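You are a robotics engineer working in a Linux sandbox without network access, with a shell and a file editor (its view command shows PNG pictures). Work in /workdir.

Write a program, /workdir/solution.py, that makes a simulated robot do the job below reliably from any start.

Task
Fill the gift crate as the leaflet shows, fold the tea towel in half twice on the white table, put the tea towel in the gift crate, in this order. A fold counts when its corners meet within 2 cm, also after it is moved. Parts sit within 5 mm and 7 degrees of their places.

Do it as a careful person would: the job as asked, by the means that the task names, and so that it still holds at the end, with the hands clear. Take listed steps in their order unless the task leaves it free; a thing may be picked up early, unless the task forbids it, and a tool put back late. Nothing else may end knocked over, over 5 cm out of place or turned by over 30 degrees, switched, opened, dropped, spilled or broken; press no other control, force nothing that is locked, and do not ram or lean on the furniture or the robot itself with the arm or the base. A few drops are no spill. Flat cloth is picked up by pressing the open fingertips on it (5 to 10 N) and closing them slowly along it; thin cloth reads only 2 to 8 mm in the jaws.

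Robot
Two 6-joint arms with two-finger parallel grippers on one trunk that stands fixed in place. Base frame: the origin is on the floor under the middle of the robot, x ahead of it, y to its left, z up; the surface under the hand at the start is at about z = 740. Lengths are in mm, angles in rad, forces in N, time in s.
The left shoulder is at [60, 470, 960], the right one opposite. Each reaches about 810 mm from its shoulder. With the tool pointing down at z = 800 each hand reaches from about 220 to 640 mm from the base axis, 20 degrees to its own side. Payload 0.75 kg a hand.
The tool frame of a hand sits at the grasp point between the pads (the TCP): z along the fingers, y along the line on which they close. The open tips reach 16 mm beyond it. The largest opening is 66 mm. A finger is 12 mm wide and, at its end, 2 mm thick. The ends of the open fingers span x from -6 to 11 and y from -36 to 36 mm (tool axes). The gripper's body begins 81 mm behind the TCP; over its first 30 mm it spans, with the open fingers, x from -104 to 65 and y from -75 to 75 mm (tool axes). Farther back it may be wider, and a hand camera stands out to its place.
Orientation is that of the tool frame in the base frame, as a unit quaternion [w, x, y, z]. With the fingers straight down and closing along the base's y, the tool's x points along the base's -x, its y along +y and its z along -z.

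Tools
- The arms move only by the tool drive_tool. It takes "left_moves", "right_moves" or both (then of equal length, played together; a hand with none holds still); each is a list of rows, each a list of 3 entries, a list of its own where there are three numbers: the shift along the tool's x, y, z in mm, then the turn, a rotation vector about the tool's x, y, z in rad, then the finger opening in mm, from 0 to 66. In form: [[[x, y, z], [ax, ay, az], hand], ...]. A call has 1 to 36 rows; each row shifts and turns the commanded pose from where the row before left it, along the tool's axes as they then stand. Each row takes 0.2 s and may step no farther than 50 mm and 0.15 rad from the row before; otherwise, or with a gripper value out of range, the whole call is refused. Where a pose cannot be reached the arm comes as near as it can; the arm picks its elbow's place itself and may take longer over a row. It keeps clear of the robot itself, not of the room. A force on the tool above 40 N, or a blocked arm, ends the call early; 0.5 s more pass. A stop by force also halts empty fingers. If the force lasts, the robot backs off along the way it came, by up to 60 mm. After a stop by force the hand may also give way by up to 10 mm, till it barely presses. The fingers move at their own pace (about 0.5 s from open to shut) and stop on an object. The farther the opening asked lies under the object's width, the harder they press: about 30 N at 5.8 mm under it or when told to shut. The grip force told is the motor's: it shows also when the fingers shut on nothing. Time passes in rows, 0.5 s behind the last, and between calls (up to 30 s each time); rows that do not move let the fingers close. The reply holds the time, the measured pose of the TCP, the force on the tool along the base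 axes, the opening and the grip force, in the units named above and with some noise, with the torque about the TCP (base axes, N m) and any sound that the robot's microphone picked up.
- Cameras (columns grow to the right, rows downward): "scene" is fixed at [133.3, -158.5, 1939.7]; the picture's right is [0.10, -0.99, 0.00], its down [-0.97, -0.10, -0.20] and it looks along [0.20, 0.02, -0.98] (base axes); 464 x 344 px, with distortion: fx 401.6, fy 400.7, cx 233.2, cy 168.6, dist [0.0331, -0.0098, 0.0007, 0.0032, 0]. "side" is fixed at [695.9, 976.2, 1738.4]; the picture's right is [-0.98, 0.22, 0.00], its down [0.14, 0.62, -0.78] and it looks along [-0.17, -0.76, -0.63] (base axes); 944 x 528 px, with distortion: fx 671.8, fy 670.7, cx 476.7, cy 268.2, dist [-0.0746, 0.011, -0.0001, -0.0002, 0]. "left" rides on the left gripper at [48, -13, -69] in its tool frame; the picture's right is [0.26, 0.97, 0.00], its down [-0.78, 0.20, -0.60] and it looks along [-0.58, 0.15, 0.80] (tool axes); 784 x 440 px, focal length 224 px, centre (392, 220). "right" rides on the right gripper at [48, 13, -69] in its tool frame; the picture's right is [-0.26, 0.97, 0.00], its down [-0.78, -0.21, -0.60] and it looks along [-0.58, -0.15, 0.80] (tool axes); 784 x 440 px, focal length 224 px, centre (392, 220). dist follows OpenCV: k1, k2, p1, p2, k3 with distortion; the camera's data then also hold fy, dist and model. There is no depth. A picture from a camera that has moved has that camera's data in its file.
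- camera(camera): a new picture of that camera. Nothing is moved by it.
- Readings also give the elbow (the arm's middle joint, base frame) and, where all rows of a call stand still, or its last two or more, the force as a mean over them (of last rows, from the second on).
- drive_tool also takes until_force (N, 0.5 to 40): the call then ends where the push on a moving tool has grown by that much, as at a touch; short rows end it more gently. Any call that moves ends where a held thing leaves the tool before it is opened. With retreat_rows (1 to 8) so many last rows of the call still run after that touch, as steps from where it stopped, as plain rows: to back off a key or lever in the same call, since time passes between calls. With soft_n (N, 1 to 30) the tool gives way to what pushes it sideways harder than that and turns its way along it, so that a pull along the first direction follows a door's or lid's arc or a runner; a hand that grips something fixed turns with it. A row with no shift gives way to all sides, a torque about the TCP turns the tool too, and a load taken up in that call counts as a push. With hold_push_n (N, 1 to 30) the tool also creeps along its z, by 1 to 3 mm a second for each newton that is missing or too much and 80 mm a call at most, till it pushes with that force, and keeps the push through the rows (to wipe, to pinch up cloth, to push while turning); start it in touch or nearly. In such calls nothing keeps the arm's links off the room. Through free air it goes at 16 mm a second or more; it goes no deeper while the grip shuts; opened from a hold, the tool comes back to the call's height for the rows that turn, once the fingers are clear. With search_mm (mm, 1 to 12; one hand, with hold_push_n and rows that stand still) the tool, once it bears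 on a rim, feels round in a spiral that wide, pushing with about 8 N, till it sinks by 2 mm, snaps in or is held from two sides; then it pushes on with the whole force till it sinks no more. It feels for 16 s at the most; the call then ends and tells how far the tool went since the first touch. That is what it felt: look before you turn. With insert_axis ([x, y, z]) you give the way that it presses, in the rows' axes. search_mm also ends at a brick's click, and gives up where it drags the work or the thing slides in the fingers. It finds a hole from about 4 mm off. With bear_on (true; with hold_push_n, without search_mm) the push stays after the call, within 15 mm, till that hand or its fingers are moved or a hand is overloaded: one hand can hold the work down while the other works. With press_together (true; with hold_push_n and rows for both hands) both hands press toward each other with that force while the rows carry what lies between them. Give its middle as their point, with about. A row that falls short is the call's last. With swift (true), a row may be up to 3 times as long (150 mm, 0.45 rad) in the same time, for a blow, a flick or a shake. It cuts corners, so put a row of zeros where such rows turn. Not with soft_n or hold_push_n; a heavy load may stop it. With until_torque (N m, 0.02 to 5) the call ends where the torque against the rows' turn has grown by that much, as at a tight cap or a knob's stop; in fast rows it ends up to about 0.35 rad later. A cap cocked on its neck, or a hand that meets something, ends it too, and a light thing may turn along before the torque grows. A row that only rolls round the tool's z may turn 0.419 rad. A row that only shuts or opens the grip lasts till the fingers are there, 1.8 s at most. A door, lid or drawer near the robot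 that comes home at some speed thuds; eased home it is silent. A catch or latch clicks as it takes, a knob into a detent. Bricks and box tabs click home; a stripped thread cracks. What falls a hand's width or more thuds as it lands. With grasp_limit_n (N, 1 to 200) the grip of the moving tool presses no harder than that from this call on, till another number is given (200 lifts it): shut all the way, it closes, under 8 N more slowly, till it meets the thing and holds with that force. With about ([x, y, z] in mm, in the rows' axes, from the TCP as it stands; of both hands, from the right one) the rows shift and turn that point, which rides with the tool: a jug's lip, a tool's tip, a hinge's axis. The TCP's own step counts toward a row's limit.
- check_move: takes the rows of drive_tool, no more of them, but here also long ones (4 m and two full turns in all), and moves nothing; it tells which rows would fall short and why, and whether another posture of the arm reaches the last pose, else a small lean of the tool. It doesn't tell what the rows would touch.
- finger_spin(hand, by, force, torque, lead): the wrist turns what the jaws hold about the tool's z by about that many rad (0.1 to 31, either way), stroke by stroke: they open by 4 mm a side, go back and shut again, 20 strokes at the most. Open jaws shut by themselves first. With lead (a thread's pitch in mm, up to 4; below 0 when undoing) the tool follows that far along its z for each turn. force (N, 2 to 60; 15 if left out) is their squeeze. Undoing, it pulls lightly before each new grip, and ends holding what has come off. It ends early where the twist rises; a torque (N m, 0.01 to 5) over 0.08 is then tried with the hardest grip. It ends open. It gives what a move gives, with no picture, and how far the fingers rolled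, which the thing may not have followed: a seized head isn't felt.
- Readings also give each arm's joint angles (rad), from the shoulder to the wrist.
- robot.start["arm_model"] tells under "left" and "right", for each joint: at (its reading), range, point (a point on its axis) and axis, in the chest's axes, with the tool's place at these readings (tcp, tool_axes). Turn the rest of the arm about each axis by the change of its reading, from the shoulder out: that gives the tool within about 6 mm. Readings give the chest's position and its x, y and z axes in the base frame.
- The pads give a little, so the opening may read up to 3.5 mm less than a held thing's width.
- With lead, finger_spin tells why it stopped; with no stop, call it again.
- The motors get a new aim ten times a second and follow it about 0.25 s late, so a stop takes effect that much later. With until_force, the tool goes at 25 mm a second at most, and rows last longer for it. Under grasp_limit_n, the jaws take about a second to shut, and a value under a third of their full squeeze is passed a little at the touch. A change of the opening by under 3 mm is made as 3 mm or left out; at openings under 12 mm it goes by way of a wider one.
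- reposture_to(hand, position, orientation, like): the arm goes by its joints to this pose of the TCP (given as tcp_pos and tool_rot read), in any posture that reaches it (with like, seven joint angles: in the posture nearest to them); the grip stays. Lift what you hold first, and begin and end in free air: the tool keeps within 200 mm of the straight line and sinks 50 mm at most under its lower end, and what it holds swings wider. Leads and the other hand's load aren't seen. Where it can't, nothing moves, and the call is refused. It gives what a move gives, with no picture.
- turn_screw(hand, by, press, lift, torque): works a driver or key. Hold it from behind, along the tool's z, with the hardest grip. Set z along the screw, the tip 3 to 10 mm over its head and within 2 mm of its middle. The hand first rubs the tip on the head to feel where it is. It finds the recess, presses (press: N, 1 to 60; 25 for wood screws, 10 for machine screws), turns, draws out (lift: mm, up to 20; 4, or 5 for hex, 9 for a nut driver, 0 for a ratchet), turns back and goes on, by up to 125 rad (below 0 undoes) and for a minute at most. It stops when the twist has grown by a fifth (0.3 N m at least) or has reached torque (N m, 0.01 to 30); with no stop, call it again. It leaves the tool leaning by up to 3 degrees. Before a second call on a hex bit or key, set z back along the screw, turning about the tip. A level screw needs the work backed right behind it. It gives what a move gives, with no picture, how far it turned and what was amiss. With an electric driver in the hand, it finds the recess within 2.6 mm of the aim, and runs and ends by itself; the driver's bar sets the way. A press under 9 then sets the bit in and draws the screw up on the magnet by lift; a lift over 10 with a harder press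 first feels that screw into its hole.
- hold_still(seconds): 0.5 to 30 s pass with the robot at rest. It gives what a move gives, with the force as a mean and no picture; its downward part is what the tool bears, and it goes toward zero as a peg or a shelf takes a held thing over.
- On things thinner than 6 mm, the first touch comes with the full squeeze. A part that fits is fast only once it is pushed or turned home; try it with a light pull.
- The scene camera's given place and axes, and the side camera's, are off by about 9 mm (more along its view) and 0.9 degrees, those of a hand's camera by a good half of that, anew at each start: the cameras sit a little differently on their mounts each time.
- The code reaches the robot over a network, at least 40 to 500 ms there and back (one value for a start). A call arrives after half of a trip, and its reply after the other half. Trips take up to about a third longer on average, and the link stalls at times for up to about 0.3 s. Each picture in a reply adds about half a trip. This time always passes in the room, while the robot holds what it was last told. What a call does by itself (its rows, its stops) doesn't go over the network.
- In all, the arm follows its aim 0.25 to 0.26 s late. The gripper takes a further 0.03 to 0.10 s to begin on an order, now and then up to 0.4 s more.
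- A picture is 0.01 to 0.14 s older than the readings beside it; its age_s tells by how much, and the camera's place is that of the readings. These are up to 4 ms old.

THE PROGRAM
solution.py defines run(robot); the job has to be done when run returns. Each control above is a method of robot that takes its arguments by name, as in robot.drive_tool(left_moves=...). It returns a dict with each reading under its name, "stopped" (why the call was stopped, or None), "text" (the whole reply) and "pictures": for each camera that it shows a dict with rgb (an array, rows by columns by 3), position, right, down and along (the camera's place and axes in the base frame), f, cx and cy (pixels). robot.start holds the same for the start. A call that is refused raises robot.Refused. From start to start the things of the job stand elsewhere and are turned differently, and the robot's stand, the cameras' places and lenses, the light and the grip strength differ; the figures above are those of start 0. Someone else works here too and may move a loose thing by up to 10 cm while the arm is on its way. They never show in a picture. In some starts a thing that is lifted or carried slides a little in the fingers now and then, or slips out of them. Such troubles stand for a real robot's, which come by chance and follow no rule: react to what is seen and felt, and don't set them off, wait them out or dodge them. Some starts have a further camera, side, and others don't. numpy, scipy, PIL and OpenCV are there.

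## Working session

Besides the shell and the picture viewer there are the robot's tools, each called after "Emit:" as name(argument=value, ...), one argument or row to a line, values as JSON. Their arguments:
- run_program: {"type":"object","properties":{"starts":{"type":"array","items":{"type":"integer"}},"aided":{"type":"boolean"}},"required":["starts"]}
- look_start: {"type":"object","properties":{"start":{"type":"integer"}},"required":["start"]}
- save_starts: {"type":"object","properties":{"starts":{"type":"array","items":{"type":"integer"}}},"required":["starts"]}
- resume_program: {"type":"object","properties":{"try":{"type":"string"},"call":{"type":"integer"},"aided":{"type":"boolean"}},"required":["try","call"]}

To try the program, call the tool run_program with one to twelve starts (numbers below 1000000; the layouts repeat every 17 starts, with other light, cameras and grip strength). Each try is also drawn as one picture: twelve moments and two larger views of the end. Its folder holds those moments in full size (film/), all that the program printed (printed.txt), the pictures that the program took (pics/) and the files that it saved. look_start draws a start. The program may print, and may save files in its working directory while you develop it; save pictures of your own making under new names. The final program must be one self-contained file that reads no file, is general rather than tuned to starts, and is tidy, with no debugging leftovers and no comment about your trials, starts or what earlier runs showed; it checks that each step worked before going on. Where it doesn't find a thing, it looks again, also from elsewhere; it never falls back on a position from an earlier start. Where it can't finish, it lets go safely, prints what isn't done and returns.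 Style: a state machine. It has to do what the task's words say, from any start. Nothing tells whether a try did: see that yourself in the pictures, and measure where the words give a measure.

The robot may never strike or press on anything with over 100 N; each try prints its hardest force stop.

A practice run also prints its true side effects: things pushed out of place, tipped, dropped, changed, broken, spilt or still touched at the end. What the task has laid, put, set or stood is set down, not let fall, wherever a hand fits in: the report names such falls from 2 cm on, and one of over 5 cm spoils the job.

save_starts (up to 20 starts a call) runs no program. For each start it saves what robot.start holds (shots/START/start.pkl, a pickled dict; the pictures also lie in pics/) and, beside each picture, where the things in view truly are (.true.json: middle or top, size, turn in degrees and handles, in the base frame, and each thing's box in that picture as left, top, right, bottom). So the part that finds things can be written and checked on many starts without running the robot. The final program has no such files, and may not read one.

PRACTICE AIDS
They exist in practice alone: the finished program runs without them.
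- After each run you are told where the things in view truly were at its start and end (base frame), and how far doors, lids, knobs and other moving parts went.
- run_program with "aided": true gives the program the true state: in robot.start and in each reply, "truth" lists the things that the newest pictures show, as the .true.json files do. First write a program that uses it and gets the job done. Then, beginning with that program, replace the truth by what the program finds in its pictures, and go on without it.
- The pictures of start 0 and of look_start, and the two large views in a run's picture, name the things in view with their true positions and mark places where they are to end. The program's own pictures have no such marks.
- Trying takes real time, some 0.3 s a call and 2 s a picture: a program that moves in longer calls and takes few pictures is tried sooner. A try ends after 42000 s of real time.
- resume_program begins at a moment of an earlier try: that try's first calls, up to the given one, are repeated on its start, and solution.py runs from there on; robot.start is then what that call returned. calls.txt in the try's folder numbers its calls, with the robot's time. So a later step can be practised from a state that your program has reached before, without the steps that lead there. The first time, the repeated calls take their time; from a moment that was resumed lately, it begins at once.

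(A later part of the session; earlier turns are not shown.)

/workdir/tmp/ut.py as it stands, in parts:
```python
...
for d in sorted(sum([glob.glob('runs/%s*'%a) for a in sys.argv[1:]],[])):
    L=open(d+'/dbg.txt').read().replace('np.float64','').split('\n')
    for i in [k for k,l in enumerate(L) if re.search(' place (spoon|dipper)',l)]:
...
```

Emit:
run_program(
  starts=[377,378,379,380,382,383,385,386,387,388,389,390],
  aided=true,
)

```text
start 377: the program ran to its end; ended at 1181 s after 661 calls; force stops 0; side effects: none; picture: runs/061_start377/film.png
truly, at the start (base frame, mm): gift crate middle [482.0, -356.0, 760.0], turned -179.0 degrees; crate divider middle [405.0, 380.0, 767.0], turned -158.0 degrees; rhubarb sauce jar middle [506.0, -117.0, 768.0], turned 51.0 degrees; chia jam jar middle [358.0, -37.0, 768.0], turned -5.0 degrees; maple syrup jar middle [689.0, -253.0, 768.0], turned -65.0 degrees; chutney jar middle [554.0, 69.0, 768.0], turned 144.0 degrees; jam spoon middle [693.0, 426.0, 804.0], turned -64.0 degrees; syrup dipper middle [717.0, 376.0, 800.0], turned -64.0 degrees; tea towel middle [418.0, 170.0, 759.0], its own corners [[531.0, 177.0, 741.0], [452.0, 222.0, 741.0], [290.0, 106.0, 741.0], [380.0, 194.0, 776.0]], 19% lying open; white table top [580.0, 50.0, 740.0], turned 90.0 degrees; gift crate top [482.0, -325.0, 746.0], turned 1.0 degrees; slotted block middle [405.0, 380.0, 749.0], turned -68.0 degrees
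truly, at the end (base frame, mm): gift crate middle [485.0, -357.0, 760.0], turned -179.0 degrees; crate divider middle [486.0, -425.0, 767.0], turned 1.0 degrees; rhubarb sauce jar middle [555.0, -454.0, 774.0], turned 83.0 degrees; chia jam jar middle [501.0, -455.0, 774.0], turned -107.0 degrees; maple syrup jar middle [445.0, -458.0, 774.0], turned -19.0 degrees; chutney jar middle [389.0, -460.0, 774.0], turned 175.0 degrees; jam spoon middle [593.0, -441.0, 798.0], turned -179.0 degrees; syrup dipper middle [594.0, -472.0, 795.0], turned -128.0 degrees; tea towel middle [395.0, -58.0, 760.0], its own corners [[469.0, 16.0, 741.0], [464.0, -111.0, 741.0], [369.0, -59.0, 741.0], [371.0, -58.0, 764.0]], 20% lying open; white table top [580.0, 50.0, 740.0], turned 90.0 degrees; gift crate top [485.0, -327.0, 746.0], turned 1.0 degrees; slotted block middle [405.0, 380.0, 749.0], turned -68.0 degrees
truly, parts that move: door lever turns from 0 (shut) to 40 (open) degrees: -0 at the start, -0 to -0 on the way, -0 at the end; light switch rocker turns from -7 (shut) to 7 (open) degrees: 7 at the start, 7 to 7 on the way, 7 at the end
began 05:18:02
Stopped, because in step TAKE_DIAGONAL the hands cannot get there. Not done: the towel is not folded and in the crate.
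ended 06:18:02 real 3600 cpu 62 sim 1180.7

start 378: the program ran to its end; ended at 1690 s after 1079 calls; force stops 0; side effects: none; picture: runs/061_start378/film.png
truly, at the start (base frame, mm): gift crate middle [423.0, -270.0, 760.0], turned 93.0 degrees; crate divider middle [379.0, 354.0, 767.0], turned -173.0 degrees; rhubarb sauce jar middle [657.0, -268.0, 768.0], turned 170.0 degrees; chia jam jar middle [476.0, 32.0, 768.0], turned 152.0 degrees; maple syrup jar middle [675.0, -358.0, 768.0], turned -171.0 degrees; chutney jar middle [425.0, -54.0, 768.0], turned -148.0 degrees; jam spoon middle [593.0, 372.0, 804.0], turned -85.0 degrees; syrup dipper middle [598.0, 316.0, 800.0], turned -85.0 degrees; tea towel middle [384.0, 94.0, 760.0], its own corners [[495.0, 97.0, 741.0], [427.0, 143.0, 741.0], [238.0, 52.0, 741.0], [362.0, 95.0, 777.0]], 20% lying open; white table top [530.0, 0.0, 740.0], turned 90.0 degrees; gift crate top [453.0, -268.0, 746.0], turned -87.0 degrees; slotted block middle [379.0, 354.0, 749.0], turned -83.0 degrees; gift crate leaflet middle [722.0, 34.0, 873.0], turned -96.0 degrees
truly, at the end (base frame, mm): gift crate middle [427.0, -284.0, 760.0], turned 92.0 degrees; crate divider middle [359.0, -286.0, 767.0], turned 92.0 degrees; rhubarb sauce jar middle [330.0, -356.0, 774.0], turned 38.0 degrees; chia jam jar middle [328.0, -300.0, 774.0], turned 93.0 degrees; maple syrup jar middle [326.0, -245.0, 774.0], turned 145.0 degrees; chutney jar middle [326.0, -192.0, 774.0], turned -149.0 degrees; jam spoon middle [344.0, -395.0, 798.0], turned -89.0 degrees; syrup dipper middle [316.0, -396.0, 794.0], turned 18.0 degrees; tea towel middle [447.0, -280.0, 752.0], its own corners [[508.0, -176.0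, 747.0], [500.0, -180.0, 762.0], [500.0, -167.0, 754.0], [512.0, -183.0, 748.0]], 25% lying open; white table top [530.0, 0.0, 740.0], turned 90.0 degrees; gift crate top [457.0, -283.0, 746.0], turned -88.0 degrees; slotted block middle [379.0, 354.0, 749.0], turned -83.0 degrees
truly, parts that move: door lever turns from 0 (shut) to 40 (open) degrees: -0 at the start, -0 to -0 on the way, -0 at the end
began 05:18:04
The crate is filled, and the folded towel lies in it.
ended 06:41:45 real 5021 cpu 105 sim 1689.6

start 379: the program ran to its end; ended at 1697 s after 1021 calls; force stops 0; side effects: none; picture: runs/061_start379/film.png
truly, at the start (base frame, mm): gift crate middle [410.0, -189.0, 760.0], turned -174.0 degrees; crate divider middle [413.0, 340.0, 767.0], turned 161.0 degrees; rhubarb sauce jar middle [644.0, -204.0, 768.0], turned -77.0 degrees; chia jam jar middle [721.0, -287.0, 768.0], turned 22.0 degrees; maple syrup jar middle [610.0, -401.0, 768.0], turned -83.0 degrees; chutney jar middle [584.0, 21.0, 768.0], turned -155.0 degrees; jam spoon middle [602.0, 280.0, 804.0], turned -116.0 degrees; syrup dipper middle [578.0, 229.0, 800.0], turned -116.0 degrees; tea towel middle [422.0, 99.0, 762.0], its own corners [[524.0, 104.0, 741.0], [450.0, 150.0, 741.0], [302.0, 38.0, 741.0], [391.0, 141.0, 779.0]], 17% lying open; white table top [530.0, 0.0, 740.0], turned 90.0 degrees; gift crate top [407.0, -159.0, 746.0], turned 6.0 degrees; slotted block middle [413.0, 340.0, 749.0], turned -109.0 degrees
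truly, at the end (base frame, mm): gift crate middle [417.0, -205.0, 760.0], turned -174.0 degrees; crate divider middle [425.0, -273.0, 767.0], turned 6.0 degrees; rhubarb sauce jar middle [496.0, -294.0, 774.0], turned -24.0 degrees; chia jam jar middle [439.0, -300.0, 774.0], turned -46.0 degrees; maple syrup jar middle [389.0, -310.0, 774.0], turned -136.0 degrees; chutney jar middle [333.0, -314.0, 774.0], turned 105.0 degrees; jam spoon middle [534.0, -279.0, 798.0], turned -174.0 degrees; syrup dipper middle [535.0, -309.0, 795.0], turned -145.0 degrees; tea towel middle [417.0, -182.0, 753.0], its own corners [[300.0, -141.0, 751.0], [321.0, -122.0, 747.0], [319.0, -120.0, 752.0], [300.0, -133.0, 750.0]], 25% lying open; white table top [530.0, 0.0, 740.0], turned 90.0 degrees; gift crate top [414.0, -175.0, 746.0], turned 6.0 degrees; slotted block middle [413.0, 339.0, 749.0], turned -109.0 degrees
truly, parts that move: door lever turns from 0 (shut) to 40 (open) degrees: -0 at the start, -0 to -0 on the way, -0 at the end
began 05:18:25
The crate is filled, and the folded towel lies in it.
ended 06:50:42 real 5537 cpu 85 sim 1697.2

start 380: the program ran to its end; ended at 968 s after 667 calls; force stops 0; side effects: none; picture: runs/061_start380/film.png
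truly, at the start (base frame, mm): gift crate middle [618.0, -385.0, 760.0], turned -56.0 degrees; crate divider middle [406.0, 348.0, 767.0], turned 161.0 degrees; rhubarb sauce jar middle [390.0, -142.0, 768.0], turned -9.0 degrees; chia jam jar middle [606.0, 75.0, 768.0], turned -43.0 degrees; maple syrup jar middle [626.0, -142.0, 768.0], turned -131.0 degrees; chutney jar middle [513.0, -124.0, 768.0], turned 68.0 degrees; jam spoon middle [646.0, 442.0, 804.0], turned -105.0 degrees; syrup dipper middle [632.0, 388.0, 800.0], turned -105.0 degrees; tea towel middle [456.0, 157.0, 759.0], its own corners [[571.0, 124.0, 741.0], [517.0, 190.0, 741.0], [313.0, 144.0, 741.0], [440.0, 207.0, 782.0]], 19% lying open; white table top [580.0, 50.0, 740.0], turned 90.0 degrees; gift crate top [593.0, -402.0, 746.0], turned 124.0 degrees; slotted block middle [406.0, 348.0, 749.0], turned -109.0 degrees; spoon holder middle [639.0, 415.0, 760.0], turned -105.0 degrees
truly, at the end (base frame, mm): gift crate middle [618.0, -385.0, 760.0], turned -56.0 degrees; crate divider middle [674.0, -346.0, 767.0], turned 124.0 degrees; rhubarb sauce jar middle [661.0, -276.0, 774.0], turned 41.0 degrees; chia jam jar middle [691.0, -319.0, 774.0], turned -36.0 degrees; maple syrup jar middle [721.0, -364.0, 774.0], turned 143.0 degrees; chutney jar middle [754.0, -410.0, 774.0], turned 56.0 degrees; jam spoon middle [629.0, -249.0, 798.0], turned 124.0 degrees; syrup dipper middle [653.0, -232.0, 794.0], turned -179.0 degrees; tea towel middle [437.0, -50.0, 762.0], its own corners [[288.0, 23.0, 751.0], [438.0, 3.0, 741.0], [473.0, -53.0, 741.0], [457.0, -25.0, 741.0]], 21% lying open; white table top [580.0, 50.0, 740.0], turned 90.0 degrees; gift crate top [593.0, -402.0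, 746.0], turned 124.0 degrees; slotted block middle [406.0, 348.0, 749.0], turned -108.0 degrees
truly, parts that move: door lever turns from 0 (shut) to 40 (open) degrees: -0 at the start, -0 to -0 on the way, -0 at the end
began 05:18:20
Stopped, because in step TAKE_DIAGONAL it has left the fingers. Not done: the towel is not folded and in the crate.
ended 06:12:45 real 3265 cpu 52 sim 967.9

start 382: the program ran to its end; ended at 1771 s after 1123 calls; force stops 0; side effects: none; picture: runs/061_start382/film.png
truly, at the start (base frame, mm): gift crate middle [439.0, -323.0, 760.0], turned -102.0 degrees; crate divider middle [429.0, 268.0, 767.0], turned -168.0 degrees; rhubarb sauce jar middle [585.0, -69.0, 768.0], turned -98.0 degrees; chia jam jar middle [735.0, -275.0, 768.0], turned -9.0 degrees; maple syrup jar middle [658.0, -400.0, 768.0], turned -178.0 degrees; chutney jar middle [446.0, -74.0, 768.0], turned 105.0 degrees; jam spoon middle [613.0, 380.0, 804.0], turned -100.0 degrees; syrup dipper middle [603.0, 325.0, 800.0], turned -100.0 degrees; tea towel middle [423.0, 112.0, 761.0], its own corners [[527.0, 140.0, 741.0], [464.0, 181.0, 741.0], [304.0, 34.0, 741.0], [395.0, 124.0, 776.0]], 19% lying open; white table top [530.0, 0.0, 740.0], turned 90.0 degrees; gift crate top [410.0, -317.0, 746.0], turned 78.0 degrees; slotted block middle [429.0, 268.0, 749.0], turned -78.0 degrees; gift crate leaflet middle [734.0, 36.0, 873.0], turned -90.0 degrees
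truly, at the end (base frame, mm): gift crate middle [437.0, -338.0, 760.0], turned -101.0 degrees; crate divider middle [504.0, -350.0, 767.0], turned 79.0 degrees; rhubarb sauce jar middle [544.0, -289.0, 774.0], turned -140.0 degrees; chia jam jar middle [536.0, -345.0, 774.0], turned 99.0 degrees; maple syrup jar middle [527.0, -398.0, 774.0], turned -144.0 degrees; chutney jar middle [516.0, -454.0, 774.0], turned 9.0 degrees; jam spoon middle [544.0, -250.0, 798.0], turned -101.0 degrees; syrup dipper middle [570.0, -252.0, 795.0], turned 18.0 degrees; tea towel middle [400.0, -325.0, 752.0], its own corners [[485.0, -235.0, 747.0], [475.0, -237.0, 757.0], [475.0, -237.0, 751.0], [484.0, -244.0, 749.0]], 24% lying open; white table top [530.0, 0.0, 740.0], turned 90.0 degrees; gift crate top [407.0, -332.0, 746.0], turned 79.0 degrees
truly, parts that move: door lever turns from 0 (shut) to 40 (open) degrees: -0 at the start, -0 to -0 on the way, -0 at the end
began 05:18:25
The crate is filled, and the folded towel lies in it.
ended 06:59:11 real 6046 cpu 96 sim 1770.9

start 383: the program ran to its end; ended at 1874 s after 1251 calls; force stops 0; side effects: none; picture: runs/061_start383/film.png
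truly, at the start (base frame, mm): gift crate middle [429.0, -356.0, 760.0], turned 98.0 degrees; crate divider middle [433.0, 318.0, 767.0], turned 156.0 degrees; rhubarb sauce jar middle [498.0, -66.0, 768.0], turned 117.0 degrees; chia jam jar middle [475.0, 9.0, 768.0], turned 92.0 degrees; maple syrup jar middle [684.0, -236.0, 768.0], turned -93.0 degrees; chutney jar middle [348.0, -92.0, 768.0], turned 125.0 degrees; jam spoon middle [580.0, 388.0, 804.0], turned -90.0 degrees; syrup dipper middle [580.0, 332.0, 800.0], turned -90.0 degrees; tea towel middle [370.0, 48.0, 760.0], its own corners [[502.0, 65.0, 741.0], [396.0, 92.0, 741.0], [247.0, -15.0, 741.0], [314.0, 88.0, 755.0]], 20% lying open; white table top [530.0, 0.0, 740.0], turned 90.0 degrees; gift crate top [459.0, -352.0, 746.0], turned -82.0 degrees; slotted block middle [433.0, 318.0, 749.0], turned -114.0 degrees; gift crate leaflet middle [724.0, 133.0, 873.0], turned -92.0 degrees; spoon holder middle [580.0, 360.0, 760.0], turned -90.0 degrees
truly, at the end (base frame, mm): gift crate middle [431.0, -354.0, 760.0], turned 98.0 degrees; crate divider middle [364.0, -362.0, 767.0], turned -82.0 degrees; rhubarb sauce jar middle [343.0, -433.0, 774.0], turned -83.0 degrees; chia jam jar middle [333.0, -382.0, 774.0], turned -80.0 degrees; maple syrup jar middle [770.0, -191.0, 768.0], turned -88.0 degrees; chutney jar middle [320.0, -272.0, 774.0], turned 28.0 degrees; jam spoon middle [359.0, -472.0, 798.0], turned 98.0 degrees; syrup dipper middle [330.0, -477.0, 795.0], turned -142.0 degrees; tea towel middle [455.0, -351.0, 752.0], its own corners [[492.0, -238.0, 758.0], [497.0, -240.0, 747.0], [500.0, -240.0, 748.0], [497.0, -239.0, 749.0]], 25% lying open; white table top [530.0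, 0.0, 740.0], turned 90.0 degrees; gift crate top [461.0, -350.0, 746.0], turned -82.0 degrees
truly, parts that move: light switch rocker turns from -7 (shut) to 7 (open) degrees: 7 at the start, 7 to 7 on the way, 7 at the end; door lever turns from 0 (shut) to 40 (open) degrees: -0 at the start, -0 to -0 on the way, -0 at the end
began 05:18:05
The crate is filled, and the folded towel lies in it.
ended 07:05:22 real 6438 cpu 124 sim 1874.0

start 385: the program ran to its end; ended at 2201 s after 1773 calls; force stops 1, the hardest at 53 N; side effects: none; picture: runs/061_start385/film.png
truly, at the start (base frame, mm): gift crate middle [416.0, -197.0, 760.0], turned 88.0 degrees; crate divider middle [433.0, 356.0, 767.0], turned 173.0 degrees; rhubarb sauce jar middle [614.0, -244.0, 768.0], turned -117.0 degrees; chia jam jar middle [710.0, -309.0, 768.0], turned 8.0 degrees; maple syrup jar middle [606.0, -352.0, 768.0], turned -138.0 degrees; chutney jar middle [626.0, 107.0, 768.0], turned -39.0 degrees; jam spoon middle [628.0, 312.0, 804.0], turned -89.0 degrees; syrup dipper middle [629.0, 256.0, 800.0], turned -89.0 degrees; tea towel middle [423.0, 128.0, 759.0], its own corners [[544.0, 137.0, 741.0], [464.0, 177.0, 741.0], [285.0, 76.0, 743.0], [392.0, 123.0, 767.0]], 19% lying open; white table top [580.0, 0.0, 740.0], turned 90.0 degrees; gift crate top [447.0, -198.0, 746.0], turned -92.0 degrees; slotted block middle [433.0, 356.0, 749.0], turned -97.0 degrees
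truly, at the end (base frame, mm): gift crate middle [426.0, -213.0, 760.0], turned 88.0 degrees; crate divider middle [358.0, -211.0, 767.0], turned -92.0 degrees; rhubarb sauce jar middle [322.0, -271.0, 780.0], turned -156.0 degrees; chia jam jar middle [333.0, -219.0, 776.0], turned -29.0 degrees; maple syrup jar middle [328.0, -169.0, 774.0], turned 154.0 degrees; chutney jar middle [327.0, -116.0, 774.0], turned -156.0 degrees; jam spoon middle [335.0, -318.0, 798.0], turned -92.0 degrees; syrup dipper middle [308.0, -315.0, 795.0], turned 22.0 degrees; tea towel middle [454.0, -210.0, 753.0], its own corners [[519.0, -107.0, 761.0], [528.0, -114.0, 750.0], [532.0, -118.0, 750.0], [510.0, -107.0, 757.0]], 25% lying open; white table top [580.0, 0.0, 740.0], turned 90.0 degrees; gift crate top [456.0, -214.0, 746.0], turned -92.0 degrees; slotted block middle [433.0, 356.0, 749.0], turned -97.0 degrees
truly, parts that move: door lever turns from 0 (shut) to 40 (open) degrees: -0 at the start, -0 to -0 on the way, -0 at the end; light switch rocker turns from -7 (shut) to 7 (open) degrees: 7 at the start, 7 to 7 on the way, 7 at the end
began 05:18:05
The crate is filled, and the folded towel lies in it.
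ended 06:43:25 real 5120 cpu 204 sim 2201.3

start 386: the program ran to its end; ended at 1968 s after 1303 calls; force stops 8, the hardest at 52 N; side effects: none; picture: runs/061_start386/film.png
truly, at the start (base frame, mm): gift crate middle [420.0, -261.0, 760.0], turned 86.0 degrees; crate divider middle [370.0, 301.0, 767.0], turned 155.0 degrees; rhubarb sauce jar middle [669.0, -303.0, 768.0], turned -103.0 degrees; chia jam jar middle [493.0, -14.0, 768.0], turned 96.0 degrees; maple syrup jar middle [608.0, -375.0, 768.0], turned -175.0 degrees; chutney jar middle [667.0, -202.0, 768.0], turned -43.0 degrees; jam spoon middle [547.0, 313.0, 804.0], turned -110.0 degrees; syrup dipper middle [528.0, 260.0, 800.0], turned -110.0 degrees; tea towel middle [434.0, 88.0, 760.0], its own corners [[555.0, 75.0, 741.0], [473.0, 128.0, 741.0], [287.0, 64.0, 741.0], [419.0, 140.0, 773.0]], 19% lying open; white table top [530.0, 0.0, 740.0], turned 90.0 degrees; gift crate top [450.0, -263.0, 746.0], turned -94.0 degrees; slotted block middle [370.0, 301.0, 749.0], turned -115.0 degrees
truly, at the end (base frame, mm): gift crate middle [427.0, -281.0, 760.0], turned 86.0 degrees; crate divider middle [380.0, -323.0, 770.0], turned -100.0 degrees; rhubarb sauce jar middle [324.0, -344.0, 774.0], turned -127.0 degrees; chia jam jar middle [327.0, -288.0, 774.0], turned 17.0 degrees; maple syrup jar middle [330.0, -233.0, 774.0], turned -45.0 degrees; chutney jar middle [335.0, -179.0, 774.0], turned -170.0 degrees; jam spoon middle [333.0, -383.0, 798.0], turned -93.0 degrees; syrup dipper middle [301.0, -380.0, 795.0], turned -16.0 degrees; tea towel middle [352.0, 4.0, 758.0], its own corners [[339.0, -77.0, 761.0], [405.0, 57.0, 741.0], [370.0,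 25.0, 741.0], [335.0, -53.0, 766.0]], 20% lying open; white table top [530.0, 0.0, 740.0], turned 90.0 degrees; gift crate top [457.0, -283.0, 746.0], turned -94.0 degrees
truly, parts that move: light switch rocker turns from -7 (shut) to 7 (open) degrees: 7 at the start, 7 to 7 on the way, 7 at the end; door lever turns from 0 (shut) to 40 (open) degrees: -0 at the start, -0 to -0 on the way, -0 at the end
began 05:18:22
Stopped, because in step TAKE_DIAGONAL the fingers do not catch it. Not done: the towel is not folded and in the crate.
ended 06:53:59 real 5738 cpu 126 sim 1968.1

start 387: the program ran to its end; ended at 922 s after 670 calls; force stops 0; side effects: none; picture: runs/061_start387/film.png
truly, at the start (base frame, mm): gift crate middle [393.0, -295.0, 760.0], turned -89.0 degrees; crate divider middle [424.0, 367.0, 767.0], turned -159.0 degrees; rhubarb sauce jar middle [538.0, -62.0, 768.0], turned 179.0 degrees; chia jam jar middle [479.0, 17.0, 768.0], turned 3.0 degrees; maple syrup jar middle [713.0, -369.0, 768.0], turned 68.0 degrees; chutney jar middle [739.0, -213.0, 768.0], turned 16.0 degrees; jam spoon middle [600.0, 311.0, 804.0], turned -106.0 degrees; syrup dipper middle [585.0, 257.0, 800.0], turned -106.0 degrees; tea towel middle [423.0, 82.0, 760.0], its own corners [[538.0, 86.0, 741.0], [462.0, 132.0, 741.0], [279.0, 41.0, 741.0], [401.0, 100.0, 778.0]], 19% lying open; white table top [530.0, 0.0, 740.0], turned 90.0 degrees; gift crate top [363.0, -295.0, 746.0], turned 91.0 degrees; slotted block middle [424.0, 367.0, 749.0], turned -69.0 degrees
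truly, at the end (base frame, mm): gift crate middle [396.0, -292.0, 760.0], turned -89.0 degrees; crate divider middle [463.0, -291.0, 767.0], turned -89.0 degrees; rhubarb sauce jar middle [492.0, -222.0, 774.0], turned 134.0 degrees; chia jam jar middle [494.0, -277.0, 774.0], turned 1.0 degrees; maple syrup jar middle [496.0, -332.0, 774.0], turned 112.0 degrees; chutney jar middle [497.0, -386.0, 774.0], turned -74.0 degrees; jam spoon middle [480.0, -183.0, 798.0], turned -90.0 degrees; syrup dipper middle [511.0, -180.0, 795.0], turned 30.0 degrees; tea towel middle [347.0, 45.0, 757.0], its own corners [[322.0, 61.0, 757.0], [373.0, 131.0, 749.0], [391.0, 26.0, 741.0], [346.0, -23.0, 743.0]], 19% lying open; white table top [530.0, 0.0, 740.0], turned 90.0 degrees; gift crate top [365.0, -292.0, 746.0], turned 91.0 degrees; slotted block middle [424.0, 367.0, 749.0], turned -69.0 degrees
truly, parts that move: door lever turns from 0 (shut) to 40 (open) degrees: -0 at the start, -0 to -0 on the way, -0 at the end; light switch rocker turns from -7 (shut) to 7 (open) degrees: 7 at the start, 7 to 7 on the way, 7 at the end
began 05:18:05
Stopped, because in step TAKE_DIAGONAL the fingers do not catch it. Not done: the towel is not folded and in the crate.
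ended 06:04:42 real 2797 cpu 66 sim 922.2

start 388: the program ran to its end; ended at 2470 s after 1537 calls; force stops 0; side effects: gift dipper on the floor; picture: runs/061_start388/film.png
truly, at the start (base frame, mm): gift crate middle [438.0, -345.0, 760.0], turned -91.0 degrees; crate divider middle [473.0, 301.0, 767.0], turned -146.0 degrees; rhubarb sauce jar middle [656.0, -224.0, 768.0], turned -133.0 degrees; chia jam jar middle [421.0, -142.0, 768.0], turned -42.0 degrees; maple syrup jar middle [650.0, -388.0, 768.0], turned 104.0 degrees; chutney jar middle [541.0, -85.0, 768.0], turned -63.0 degrees; jam spoon middle [626.0, 259.0, 804.0], turned -87.0 degrees; syrup dipper middle [629.0, 203.0, 800.0], turned -87.0 degrees; tea towel middle [447.0, 62.0, 762.0], its own corners [[550.0, 89.0, 741.0], [457.0, 101.0, 741.0], [351.0, -19.0, 741.0], [388.0, 101.0, 753.0]], 18% lying open; white table top [580.0, -50.0, 740.0], turned 90.0 degrees; gift crate top [408.0, -344.0, 746.0], turned 89.0 degrees; slotted block middle [473.0, 301.0, 749.0], turned -56.0 degrees; spoon holder middle [627.0, 231.0, 760.0], turned -87.0 degrees; gift crate leaflet middle [786.0, 64.0, 873.0], turned -93.0 degrees
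truly, at the end (base frame, mm): gift crate middle [438.0, -345.0, 760.0], turned -91.0 degrees; crate divider middle [343.0, 308.0, 743.0], turned -159.0 degrees; rhubarb sauce jar middle [656.0, -224.0, 768.0], turned -133.0 degrees; chia jam jar middle [359.0, -562.0, 768.0], turned -132.0 degrees; maple syrup jar middle [650.0, -388.0, 768.0], turned 104.0 degrees; chutney jar middle [541.0, -85.0, 768.0], turned -63.0 degrees; jam spoon middle [527.0, -238.0, 798.0], turned 90.0 degrees; syrup dipper middle [855.0, 888.0, 7.0], turned -69.0 degrees; tea towel middle [432.0, -13.0, 758.0], its own corners [[357.0, -105.0, 741.0], [338.0, 84.0, 741.0], [392.0, 70.0, 741.0], [469.0, -116.0, 741.0]], 26% lying open; white table top [580.0, -50.0, 740.0], turned 90.0 degrees; gift crate top [408.0, -344.0, 746.0], turned 89.0 degrees
truly, parts that move: door lever turns from 0 (shut) to 40 (open) degrees: -0 at the start, -0 to -0 on the way, -0 at the end
began 05:18:05
Stopped, because in step SPREAD the hands cannot get there. Not done: the towel is not folded and in the crate.
ended 06:23:55 real 3950 cpu 288 sim 2470.2

start 389: the program ran to its end; ended at 2481 s after 1619 calls; force stops 2, the hardest at 48 N; side effects: none; picture: runs/061_start389/film.png
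truly, at the start (base frame, mm): gift crate middle [460.0, -175.0, 760.0], turned 10.0 degrees; crate divider middle [419.0, 278.0, 767.0], turned -169.0 degrees; rhubarb sauce jar middle [474.0, -396.0, 768.0], turned 84.0 degrees; chia jam jar middle [583.0, 73.0, 768.0], turned 22.0 degrees; maple syrup jar middle [675.0, -241.0, 768.0], turned 95.0 degrees; chutney jar middle [740.0, -330.0, 768.0], turned 178.0 degrees; jam spoon middle [625.0, 389.0, 804.0], turned -74.0 degrees; syrup dipper middle [640.0, 335.0, 800.0], turned -74.0 degrees; tea towel middle [382.0, 110.0, 760.0], its own corners [[491.0, 130.0, 741.0], [413.0, 170.0, 741.0], [249.0, 55.0, 743.0], [339.0, 148.0, 767.0]], 20% lying open; white table top [530.0, 0.0, 740.0], turned 90.0 degrees; gift crate top [465.0, -205.0, 746.0], turned -170.0 degrees; slotted block middle [419.0, 278.0, 749.0], turned -79.0 degrees; gift crate leaflet middle [739.0, 68.0, 873.0], turned -92.0 degrees
truly, at the end (base frame, mm): gift crate middle [467.0, -196.0, 760.0], turned 10.0 degrees; crate divider middle [455.0, -129.0, 767.0], turned 10.0 degrees; rhubarb sauce jar middle [382.0, -109.0, 774.0], turned 167.0 degrees; chia jam jar middle [436.0, -102.0, 774.0], turned 91.0 degrees; maple syrup jar middle [490.0, -93.0, 774.0], turned 45.0 degrees; chutney jar middle [545.0, -83.0, 774.0], turned -145.0 degrees; jam spoon middle [359.0, -139.0, 774.0], turned 148.0 degrees; syrup dipper middle [342.0, -100.0, 795.0], turned 163.0 degrees; tea towel middle [491.0, -234.0, 753.0], its own corners [[380.0, -201.0, 757.0], [386.0, -180.0, 747.0], [388.0, -180.0, 751.0], [381.0, -185.0, 754.0]], 25% lying open; white table top [530.0, 0.0, 740.0], turned 90.0 degrees; gift crate top [472.0, -226.0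, 746.0], turned -170.0 degrees
truly, parts that move: door lever turns from 0 (shut) to 40 (open) degrees: -0 at the start, -0 to -0 on the way, -0 at the end; light switch rocker turns from -7 (shut) to 7 (open) degrees: 7 at the start, 7 to 7 on the way, 7 at the end
began 05:18:25
The crate is filled, and the folded towel lies in it.
ended 06:56:27 real 5881 cpu 181 sim 2481.2

start 390: the program ran to its end; ended at 1870 s after 1275 calls; force stops 0; side effects: none; picture: runs/061_start390/film.png
truly, at the start (base frame, mm): gift crate middle [399.0, -280.0, 760.0], turned -91.0 degrees; crate divider middle [413.0, 238.0, 767.0], turned 169.0 degrees; rhubarb sauce jar middle [678.0, -324.0, 768.0], turned -147.0 degrees; chia jam jar middle [488.0, -91.0, 768.0], turned -76.0 degrees; maple syrup jar middle [634.0, -453.0, 768.0], turned 78.0 degrees; chutney jar middle [558.0, 30.0, 768.0], turned -152.0 degrees; jam spoon middle [597.0, 303.0, 804.0], turned -107.0 degrees; syrup dipper middle [580.0, 249.0, 800.0], turned -107.0 degrees; tea towel middle [389.0, 57.0, 763.0], its own corners [[494.0, 74.0, 741.0], [394.0, 99.0, 741.0], [276.0, -8.0, 741.0], [339.0, 91.0, 774.0]], 17% lying open; white table top [530.0, -50.0, 740.0], turned 90.0 degrees; gift crate top [368.0, -280.0, 746.0], turned 89.0 degrees; gift crate leaflet middle [725.0, -52.0, 873.0], turned -88.0 degrees
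truly, at the end (base frame, mm): gift crate middle [396.0, -293.0, 760.0], turned -89.0 degrees; crate divider middle [463.0, -292.0, 767.0], turned 91.0 degrees; rhubarb sauce jar middle [492.0, -221.0, 774.0], turned -160.0 degrees; chia jam jar middle [497.0, -277.0, 774.0], turned -75.0 degrees; maple syrup jar middle [496.0, -332.0, 774.0], turned 124.0 degrees; chutney jar middle [497.0, -388.0, 774.0], turned 133.0 degrees; jam spoon middle [481.0, -185.0, 798.0], turned 91.0 degrees; syrup dipper middle [512.0, -185.0, 795.0], turned 31.0 degrees; tea towel middle [365.0, -287.0, 752.0], its own corners [[442.0, -196.0, 749.0], [433.0, -197.0, 765.0], [436.0, -184.0, 755.0], [447.0, -209.0, 749.0]], 25% lying open; white table top [530.0, -50.0, 740.0], turned 90.0 degrees; gift crate top [366.0, -293.0, 746.0], turned 91.0 degrees
truly, parts that move: door lever turns from 0 (shut) to 40 (open) degrees: -0 at the start, -0 to -0 on the way, -0 at the end; light switch rocker turns from -7 (shut) to 7 (open) degrees: 7 at the start, 7 to 7 on the way, 7 at the end
began 05:18:25
The crate is filled, and the folded towel lies in it.
ended 07:06:09 real 6464 cpu 106 sim 1870.4
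```

```bash
cd /workdir; for d in runs/061*; do echo "-- $d"; grep -h "TROUBLE\|CYCLE\|GIVE UP\|NOT SEATED\|STOP" $d/dbg.txt | sed -E "s/\[\('.*//" | cut -c1-110 | awk '{k=$0; sub(/^\[[0-9]+ [0-9]+s\] /,"",k); if (k==p) n++; else {if (n) printf " x%d", n+1; n=0; printf "\n   %s", $0}; p=k} END{print ""}' | grep -v '^$' | head -22; done
```

```text
-- runs/061_start377
   [36 57s] STOP stopped in row 4 (left hand): the held thing left the tool; the commanded pose is now the measur
   [36 57s] TROUBLE PICK stopped in row 4 (left hand): the held thing left the tool; the commanded pose is now th
   [102 156s] TROUBLE PICK it is not where it was 
   [327 499s] CYCLE 1
   [456 762s] STOP stopped in row 2 (right hand): the held thing left the tool; the commanded pose is now the mea
   [526 911s] STOP stopped in row 3 (right hand): the held thing left the tool; the commanded pose is now the mea
   [621 1092s] TROUBLE CHECK_STOWED again 
   [625 1102s] CYCLE 2
   [634 1122s] STOP stopped in row 2 (right hand): the held thing left the tool; the commanded pose is now the me
   [653 1162s] TROUBLE TAKE_DIAGONAL the hands cannot get there 
   [656 1162s] GIVE UP in step TAKE_DIAGONAL the hands cannot get there
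-- runs/061_start378
   [70 108s] TROUBLE PICK it is not where it was 
   [330 484s] STOP right hand out of reach, approached as far as the arm can: row 6 (row 6: the arm would meet th
   [331 484s] NOT SEATED
   [331 484s] TROUBLE PICK no hand can take it 
   [338 497s] STOP right hand out of reach, approached as far as the arm can: row 1 (row 1: the arm would meet th
   [339 498s] TROUBLE RESCUE_PART it is out of reach 
   [346 503s] STOP right hand out of reach, approached as far as the arm can: row 1 (row 1: the arm would meet th
   [347 504s] TROUBLE RESCUE_PART it is out of reach 
   [354 510s] STOP right hand out of reach, approached as far as the arm can: row 1 (row 1: the arm would meet th
   [355 511s] TROUBLE RESCUE_PART it is out of reach 
   [362 517s] STOP right hand out of reach, approached as far as the arm can: row 1 (row 1: the arm would meet th
   [363 518s] TROUBLE RESCUE_PART it is out of reach 
   [370 523s] STOP right hand out of reach, approached as far as the arm can: row 1 (row 1: the arm would meet th
   [371 524s] TROUBLE RESCUE_PART it is out of reach 
   [378 530s] STOP right hand out of reach, approached as far as the arm can: row 1 (row 1: the arm would meet th
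   [379 530s] TROUBLE RESCUE_PART it is out of reach 
   [382 530s] GIVE UP in step RESCUE_PART it is out of reach
   [400 554s] NOT SEATED
   [443 612s] CYCLE 1
   [642 961s] TROUBLE CHECK_STOWED again 
   [646 971s] CYCLE 2
   [655 991s] STOP stopped in row 2 (right hand): the held thing left the tool; the commanded pose is now the mea
-- runs/061_start379
   [331 483s] STOP right hand out of reach, approached as far as the arm can: row 6 (row 6: the arm would meet th
   [333 484s] NOT SEATED
   [380 550s] CYCLE 1
   [467 713s] STOP stopped in row 2 (right hand): the held thing left the tool; the commanded pose is now the mea
   [646 1033s] TROUBLE CHECK_STOWED again 
   [650 1041s] CYCLE 2
   [659 1060s] STOP stopped in row 2 (right hand): the held thing left the tool; the commanded pose is now the me
-- runs/061_start380
   [302 361s] CYCLE 1
   [311 380s] STOP stopped in row 2 (left hand): the held thing left the tool; the commanded pose is now the meas
   [524 749s] STOP stopped in row 3 (right hand): the held thing left the tool; the commanded pose is now the mea x2
   [591 848s] STOP stopped in row 14 (right hand): the held thing left the tool; the commanded pose is now the me
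   [593 852s] STOP stopped in row 4 (right hand): the held thing left the tool; the commanded pose is now the mea
   [616 879s] TROUBLE CHECK_STOWED again 
   [620 888s] CYCLE 2
   [659 952s] TROUBLE TAKE_DIAGONAL it has left the fingers 
   [662 952s] GIVE UP in step TAKE_DIAGONAL it has left the fingers
-- runs/061_start382
   [30 42s] STOP left hand out of reach, approached as far as the arm can: row 2 (row 2: the arm would meet the r
   [169 219s] STOP stopped in row 4 (right hand): the held thing left the tool; the commanded pose is now the mea
   [169 219s] TROUBLE PICK stopped in row 4 (right hand): the held thing left the tool; the commanded pose is now
   [350 457s] CYCLE 1
   [359 476s] STOP stopped in row 2 (left hand): the held thing left the tool; the commanded pose is now the meas x4
   [597 890s] STOP stopped in row 4 (right hand): the held thing left the tool; the commanded pose is now the mea
   [620 922s] TROUBLE CHECK_STOWED again 
   [624 930s] CYCLE 2
   [633 948s] STOP stopped in row 2 (right hand): the held thing left the tool; the commanded pose is now the mea
   [759 1171s] STOP stopped in row 2 (right hand): the held thing left the tool; the commanded pose is now the me
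   [841 1318s] STOP stopped in row 3 (left hand): the held thing left the tool; the commanded pose is now the mea
-- runs/061_start383
   [119 159s] TROUBLE PICK it is not where it was 
   [148 191s] TROUBLE PICK no hand can take it  x7
   [361 449s] GIVE UP in step PICK no hand can take it
   [385 482s] TROUBLE PICK no hand can take it 
   [495 620s] CYCLE 1
   [624 828s] STOP stopped in row 2 (left hand): the held thing left the tool; the commanded pose is now the meas x2
   [668 904s] STOP stopped in row 2 (right hand): the held thing left the tool; the commanded pose is now the mea
   [763 1068s] TROUBLE SPREAD it does not lie flat 
   [768 1078s] CYCLE 2
   [898 1294s] STOP stopped in row 2 (left hand): the held thing left the tool; the commanded pose is now the mea x2
   [951 1380s] STOP stopped in row 2 (right hand): the held thing left the tool; the commanded pose is now the me
   [1106 1650s] STOP stopped in row 3 (right hand): the held thing left the tool; the commanded pose is now the m
-- runs/061_start385
   [369 429s] STOP right hand out of reach, approached as far as the arm can: row 6 (row 6: the arm would meet th
   [371 430s] NOT SEATED
   [371 430s] TROUBLE PICK no hand can take it  x2
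   [492 572s] TROUBLE FIND_PART it is nowhere to be seen  x2
   [613 705s] TROUBLE PICK no hand can take it 
   [676 776s] TROUBLE FIND_PART it is nowhere to be seen 
   [739 844s] TROUBLE PICK no hand can take it 
   [772 884s] TROUBLE PICK it is not where it was 
   [775 884s] GIVE UP in step PICK it is not where it was
   [783 893s] NOT SEATED
   [785 899s] TROUBLE PICK it is not where it was 
   [833 949s] TROUBLE FIND_PART it is nowhere to be seen  x7
   [1124 1250s] GIVE UP in step FIND_PART it is nowhere to be seen
   [1132 1258s] NOT SEATED
   [1181 1315s] CYCLE 1
   [1190 1334s] STOP stopped in row 2 (left hand): the held thing left the tool; the commanded pose is now the me
   [1381 1632s] TROUBLE CHECK_STOWED again 
   [1385 1641s] CYCLE 2
   [1393 1652s] STOP stopped in row 12 (right hand): the held thing left the tool; the commanded pose is now the 
   [1562 1927s] STOP stopped in row 3 (right hand): the held thing left the tool; the commanded pose is now the m
   [1661 2063s] STOP right hand out of reach, approached as far as the arm can: row 6 (row 6: the arm would meet 
   [1663 2063s] NOT SEATED
-- runs/061_start386
   [130 179s] STOP stopped in row 4 (right hand): the force on the tool passed its limit at 41 N (the readings ar
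   [130 179s] TROUBLE PLACE stopped in row 4 (right hand): the force on the tool passed its limit at 41 N (the re
   [154 219s] STOP stopped in row 3 (right hand): the force on the tool passed its limit at 50 N (the readings ar
   [154 219s] TROUBLE PLACE stopped in row 3 (right hand): the force on the tool passed its limit at 50 N (the re
   [175 256s] STOP stopped in row 3 (right hand): the force on the tool passed its limit at 51 N (the readings ar
   [175 256s] TROUBLE PLACE stopped in row 3 (right hand): the force on the tool passed its limit at 51 N (the re
   [199 295s] STOP stopped in row 3 (right hand): the force on the tool passed its limit at 52 N (the readings ar
   [199 295s] TROUBLE PLACE stopped in row 3 (right hand): the force on the tool passed its limit at 52 N (the re
   [221 333s] STOP stopped in row 3 (right hand): the force on the tool passed its limit at 50 N (the readings ar
   [221 333s] TROUBLE PLACE stopped in row 3 (right hand): the force on the tool passed its limit at 50 N (the re
   [244 372s] STOP stopped in row 3 (right hand): the force on the tool passed its limit at 46 N (the readings ar
   [244 372s] TROUBLE PLACE stopped in row 3 (right hand): the force on the tool passed its limit at 46 N (the re
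   [267 410s] STOP stopped in row 2 (right hand): the force on the tool passed its limit at 40 N (the readings ar
   [267 410s] TROUBLE PLACE stopped in row 2 (right hand): the force on the tool passed its limit at 40 N (the re
   [290 449s] STOP stopped in row 3 (right hand): the force on the tool passed its limit at 46 N (the readings ar
   [290 449s] TROUBLE PLACE stopped in row 3 (right hand): the force on the tool passed its limit at 46 N (the re
   [293 449s] GIVE UP in step PLACE stopped in row 3 (right hand): the force on the tool passed its limit at 46 N
   [554 798s] NOT SEATED
   [554 798s] TROUBLE PICK no hand can take it 
   [557 798s] GIVE UP in step PICK no hand can take it
   [564 809s] STOP right hand out of reach, approached as far as the arm can: row 5 (row 5: the arm would meet th
   [566 810s] NOT SEATED
-- runs/061_start387
   [164 200s] NOT SEATED x2
   [429 503s] CYCLE 1
   [544 714s] STOP stopped in row 3 (right hand): the held thing left the tool; the commanded pose is now the mea
   [628 842s] TROUBLE CHECK_STOWED again 
   [632 850s] CYCLE 2
   [662 906s] TROUBLE TAKE_DIAGONAL the fingers do not catch it 
   [665 906s] GIVE UP in step TAKE_DIAGONAL the fingers do not catch it
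-- runs/061_start388
   [36 56s] TROUBLE SET_ASIDE there is no room to set it down  x8
   [102 123s] GIVE UP in step SET_ASIDE there is no room to set it down
   [102 123s] TROUBLE PICK no hand can take it 
   [160 224s] TROUBLE FIND_PART it is nowhere to be seen  x7
   [546 857s] GIVE UP in step FIND_PART it is nowhere to be seen
   [555 874s] TROUBLE SET_ASIDE there is no room to set it down  x8
   [621 1008s] GIVE UP in step SET_ASIDE there is no room to set it down
   [627 1031s] TROUBLE PICK no hand can take it 
   [670 1098s] TROUBLE FIND_PART it is nowhere to be seen  x7
   [931 1478s] GIVE UP in step FIND_PART it is nowhere to be seen
   [931 1478s] TROUBLE PICK no hand can take it 
   [974 1552s] TROUBLE FIND_PART it is nowhere to be seen  x7
   [1235 1961s] GIVE UP in step FIND_PART it is nowhere to be seen
   [1291 2048s] TROUBLE SET_ASIDE there is no room to set it down  x8
   [1357 2128s] GIVE UP in step SET_ASIDE there is no room to set it down
   [1359 2137s] CYCLE 1
   [1367 2152s] STOP stopped in row 12 (left hand): the held thing left the tool; the commanded pose is now the m
   [1413 2243s] TROUBLE SPREAD the hands cannot get there 
   [1418 2255s] CYCLE 2
   [1531 2455s] TROUBLE SPREAD the hands cannot get there 
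   [1534 2455s] GIVE UP in step SPREAD the hands cannot get there
-- runs/061_start389
   [185 258s] TROUBLE PICK it is not where it was 
   [322 436s] NOT SEATED
   [332 448s] TROUBLE PICK the fingers missed it  x7
   [879 1204s] STOP stopped in row 4 (right hand): the force on the tool passed its limit at 48 N (the readings a
   [879 1204s] TROUBLE PICK stopped in row 4 (right hand): the force on the tool passed its limit at 48 N (the re
   [882 1204s] GIVE UP in step PICK stopped in row 4 (right hand): the force on the tool passed its limit at 48 N
   [969 1343s] NOT SEATED
   [1024 1419s] CYCLE 1
   [1033 1440s] STOP stopped in row 2 (left hand): the held thing left the tool; the commanded pose is now the me x2
   [1261 1855s] TROUBLE CHECK_STOWED again 
   [1265 1864s] CYCLE 2
   [1273 1877s] STOP stopped in row 12 (right hand): the held thing left the tool; the commanded pose is now the 
   [1284 1899s] STOP stopped in row 2 (right hand): the held thing left the tool; the commanded pose is now the m
   [1510 2316s] STOP stopped in row 15 (right hand): the force on the tool passed its limit at 40 N (the readings
-- runs/061_start390
   [358 429s] NOT SEATED
   [399 480s] CYCLE 1
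   [407 497s] STOP stopped in row 2 (left hand): the held thing left the tool; the commanded pose is now the meas
   [521 684s] STOP stopped in row 2 (right hand): the held thing left the tool; the commanded pose is now the mea
   [592 810s] STOP stopped in row 3 (right hand): the held thing left the tool; the commanded pose is now the mea x2
   [735 1031s] TROUBLE CHECK_STOWED again 
   [739 1038s] CYCLE 2
   [748 1058s] STOP stopped in row 2 (right hand): the held thing left the tool; the commanded pose is now the me
   [993 1458s] STOP stopped in row 2 (left hand): the held thing left the tool; the commanded pose is now the mea
   [1043 1547s] STOP stopped in row 3 (right hand): the held thing left the tool; the commanded pose is now the m x2
   [1239 1827s] NOT SEATED
```

```bash
cd /workdir && head -48 runs/061_start388/dbg.txt | sed 's/np.float64//g' | cut -c1-260 | grep -v "  off\|  rec "; grep -h "places" runs/061_start388/dbg.txt | tail -1 | cut -c1-400; sed -n '/^def find_leaflet/,/^def /p' src/e_models.py;  sed -n '/^def printed/,/^def joined/p' src/e_models.py
```

```text
[0 0s] == SURVEY
[4 6s] places [13.   0.6] [5.1 0.2] [7.6 2.6] [3.9 1.4] [7.6 0.8] [10.8 -1.5] [10.6 -1.5] [274. 496.] [ 512.57 -231.42] [453.76  64.06 740.  ]
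[6 9s]   search None 0.58 [ 443.72 -341.5   739.74]
[6 9s]   crate 173 [0.58, 0.54, 0.55, 0.78] [ 1.7 -0.5 -0.3 -0.4 -0.5 -1.8]
[8 13s]   acquire right 0.58 106 0.88 [-5.3 -0.4 -1.1  2.5  1.1 -0.1]
[8 13s]   crate 106 [0.53, 0.56, 0.43, 0.88] [-5.3 -0.4 -1.1  2.5  1.1 -0.1]
[10 16s]   crate 142 [0.48, 0.66, 0.5, 0.85] [-0.  -0.7 -0.7  0.1 -0.1  0.2]
[12 19s]   crate 69 [0.45, 0.58, 0.7, 0.9] [-0.5 -0.5  0.2  0.1 -0.1 -0. ]
[14 23s]   crate 88 [0.7, 0.44, 0.39, 0.9] [0.5 0.4 0.  0.1 0.  0. ]
[16 26s]   crate 61 [0.58, 0.48, 0.32, 0.74] [ 0.5 -0.   0.4  0.1 -0.2  0.1]
[19 32s]   acquire left 0.72 77 0.7 [-10.4  -8.3  -4.5  -2.   -0.8   8.4]
[25 41s] places [1.5 0.4] [-0.9 -1.3] [-0.4 -0.5] [-0.8 -1.3] [-0.2 -0.7] [ 0.9 -0.3] [ 1.1 -0.2] [265. 490.] [ 506.06 -234.01] [445.18  63.5  740.  ]
[25 41s] == NEXT_PART
[25 41s] == PICK
[25 41s] pick divider left [ 1. -0. 27.]/15/w6
[27 45s]   sight divider 71 0.74 [ 0.9  4.9 -3.3  1.   0.6 -0.5] err [ 2.4  5.3 -3.3 -0.1  1.2  0. ]
[29 47s]   sight divider 78 0.74 [-0.2 -2.   2.1  1.6  1.4  0.4] err [ 2.1  3.3 -1.1  0.3  3.3  0. ]
[32 50s]   sight divider 99 0.54 [ 1.1 -0.5  0.2 -1.8 -1.  -0.1] err [ 3.2  2.8 -0.9  0.2  1.3  0. ]
[34 54s]   closed 4.8 [ 0.7  0.5 -2.5 -0.3 -0.1  0.1]
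[36 56s]   load left divider 4.8 34 0.62 [-0.2  0.7 -0.5 -0.8 -1.   0.4] err [ 2.4  2.7 -0.2 -0.5  2.4  1. ] [-4.2 -2.8 -0.2]
[36 56s] == CARRY
[36 56s] == HAND_OVER
[36 56s] == SET_ASIDE
[36 56s] TROUBLE SET_ASIDE there is no room to set it down [('set_aside', 1894)]
[39 56s] == RESCUE_PART
[44 65s]   follow [ 0.   0.7  1.3 -0.5 -0.2  0.2]
[45 65s]   load left divider 4.8 35 0.89 [-0.1  0.5 -0.5 -0.5  1.1  0. ] err [ 3.2  1.3  0.4 -0.6 15.2 15. ] [-1.6 -1.8  0.4]
[45 65s] == CARRY
[45 65s] == HAND_OVER
[45 65s] == SET_ASIDE
[25 41s] places [1.5 0.4] [-0.9 -1.3] [-0.4 -0.5] [-0.8 -1.3] [-0.2 -0.7] [ 0.9 -0.3] [ 1.1 -0.2] [265. 490.] [ 506.06 -234.01] [445.18  63.5  740.  ]
def find_leaflet(view, low, high):
    pairs = [((inner, up), (outer, up)) for inner, outer in ((172, 198), (96, 70), (25, 66), (-40, -74), (-160, -196))
             for up in (35, 55)] + [((right, 32), (right, 2)) for right in (-125, 10, 105, 165)]
    probes = np.array([printed(*pair)[::2] for pair in pairs]).round()
    guesses = sweep(view, brownness(view), probes, (520, low[1]), high, np.arange(-21, 22, 3) * DEG, 5)
    return best_fit(view, LEAFLET, guesses, (6, 6, 3), (0.01, 0.02, 0.03), 0.25)


def find_holder(view, low, high, model=FULL_HOLDER):
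def printed(*corners):
    """A patch on the leaflet, its corners given to the right of its middle and up from its foot."""
    return [up * unit((0.51, 0, 1)) + vec(depth, -right, 0) for right, up in corners for depth in (0, 0.5)]


# The leaflet with its stand, and the lower row of its pictures, which no shelf hides.
LEAFLET = Model("wood", [[(x, y, z) for x, z in ((-2, 0), (134, 268), (195, 0)) for y in (-212, 212)],
                         printed((83, 14), (185, 14), (185, 118), (83, 118)),
                         printed((-62, 28), (38, 12), (62, 95), (-38, 108)),
                         printed((-183, 22), (-103, 8), (-88, 70), (-163, 82))], [None] + [BROWNER] * 3)


def joined(*members):
```

```bash
cd /workdir && ls runs/061_start388/im | head -3; python - <<'E'
import cv2
a=cv2.imread('/workdir/runs/061_start388/im/000_scene.png')
cv2.imwrite('/workdir/tmp/a.png',cv2.resize(a,None,fx=2,fy=2,interpolation=cv2.INTER_CUBIC))
E
```

```text
000_left.png
000_right.png
000_scene.png
```

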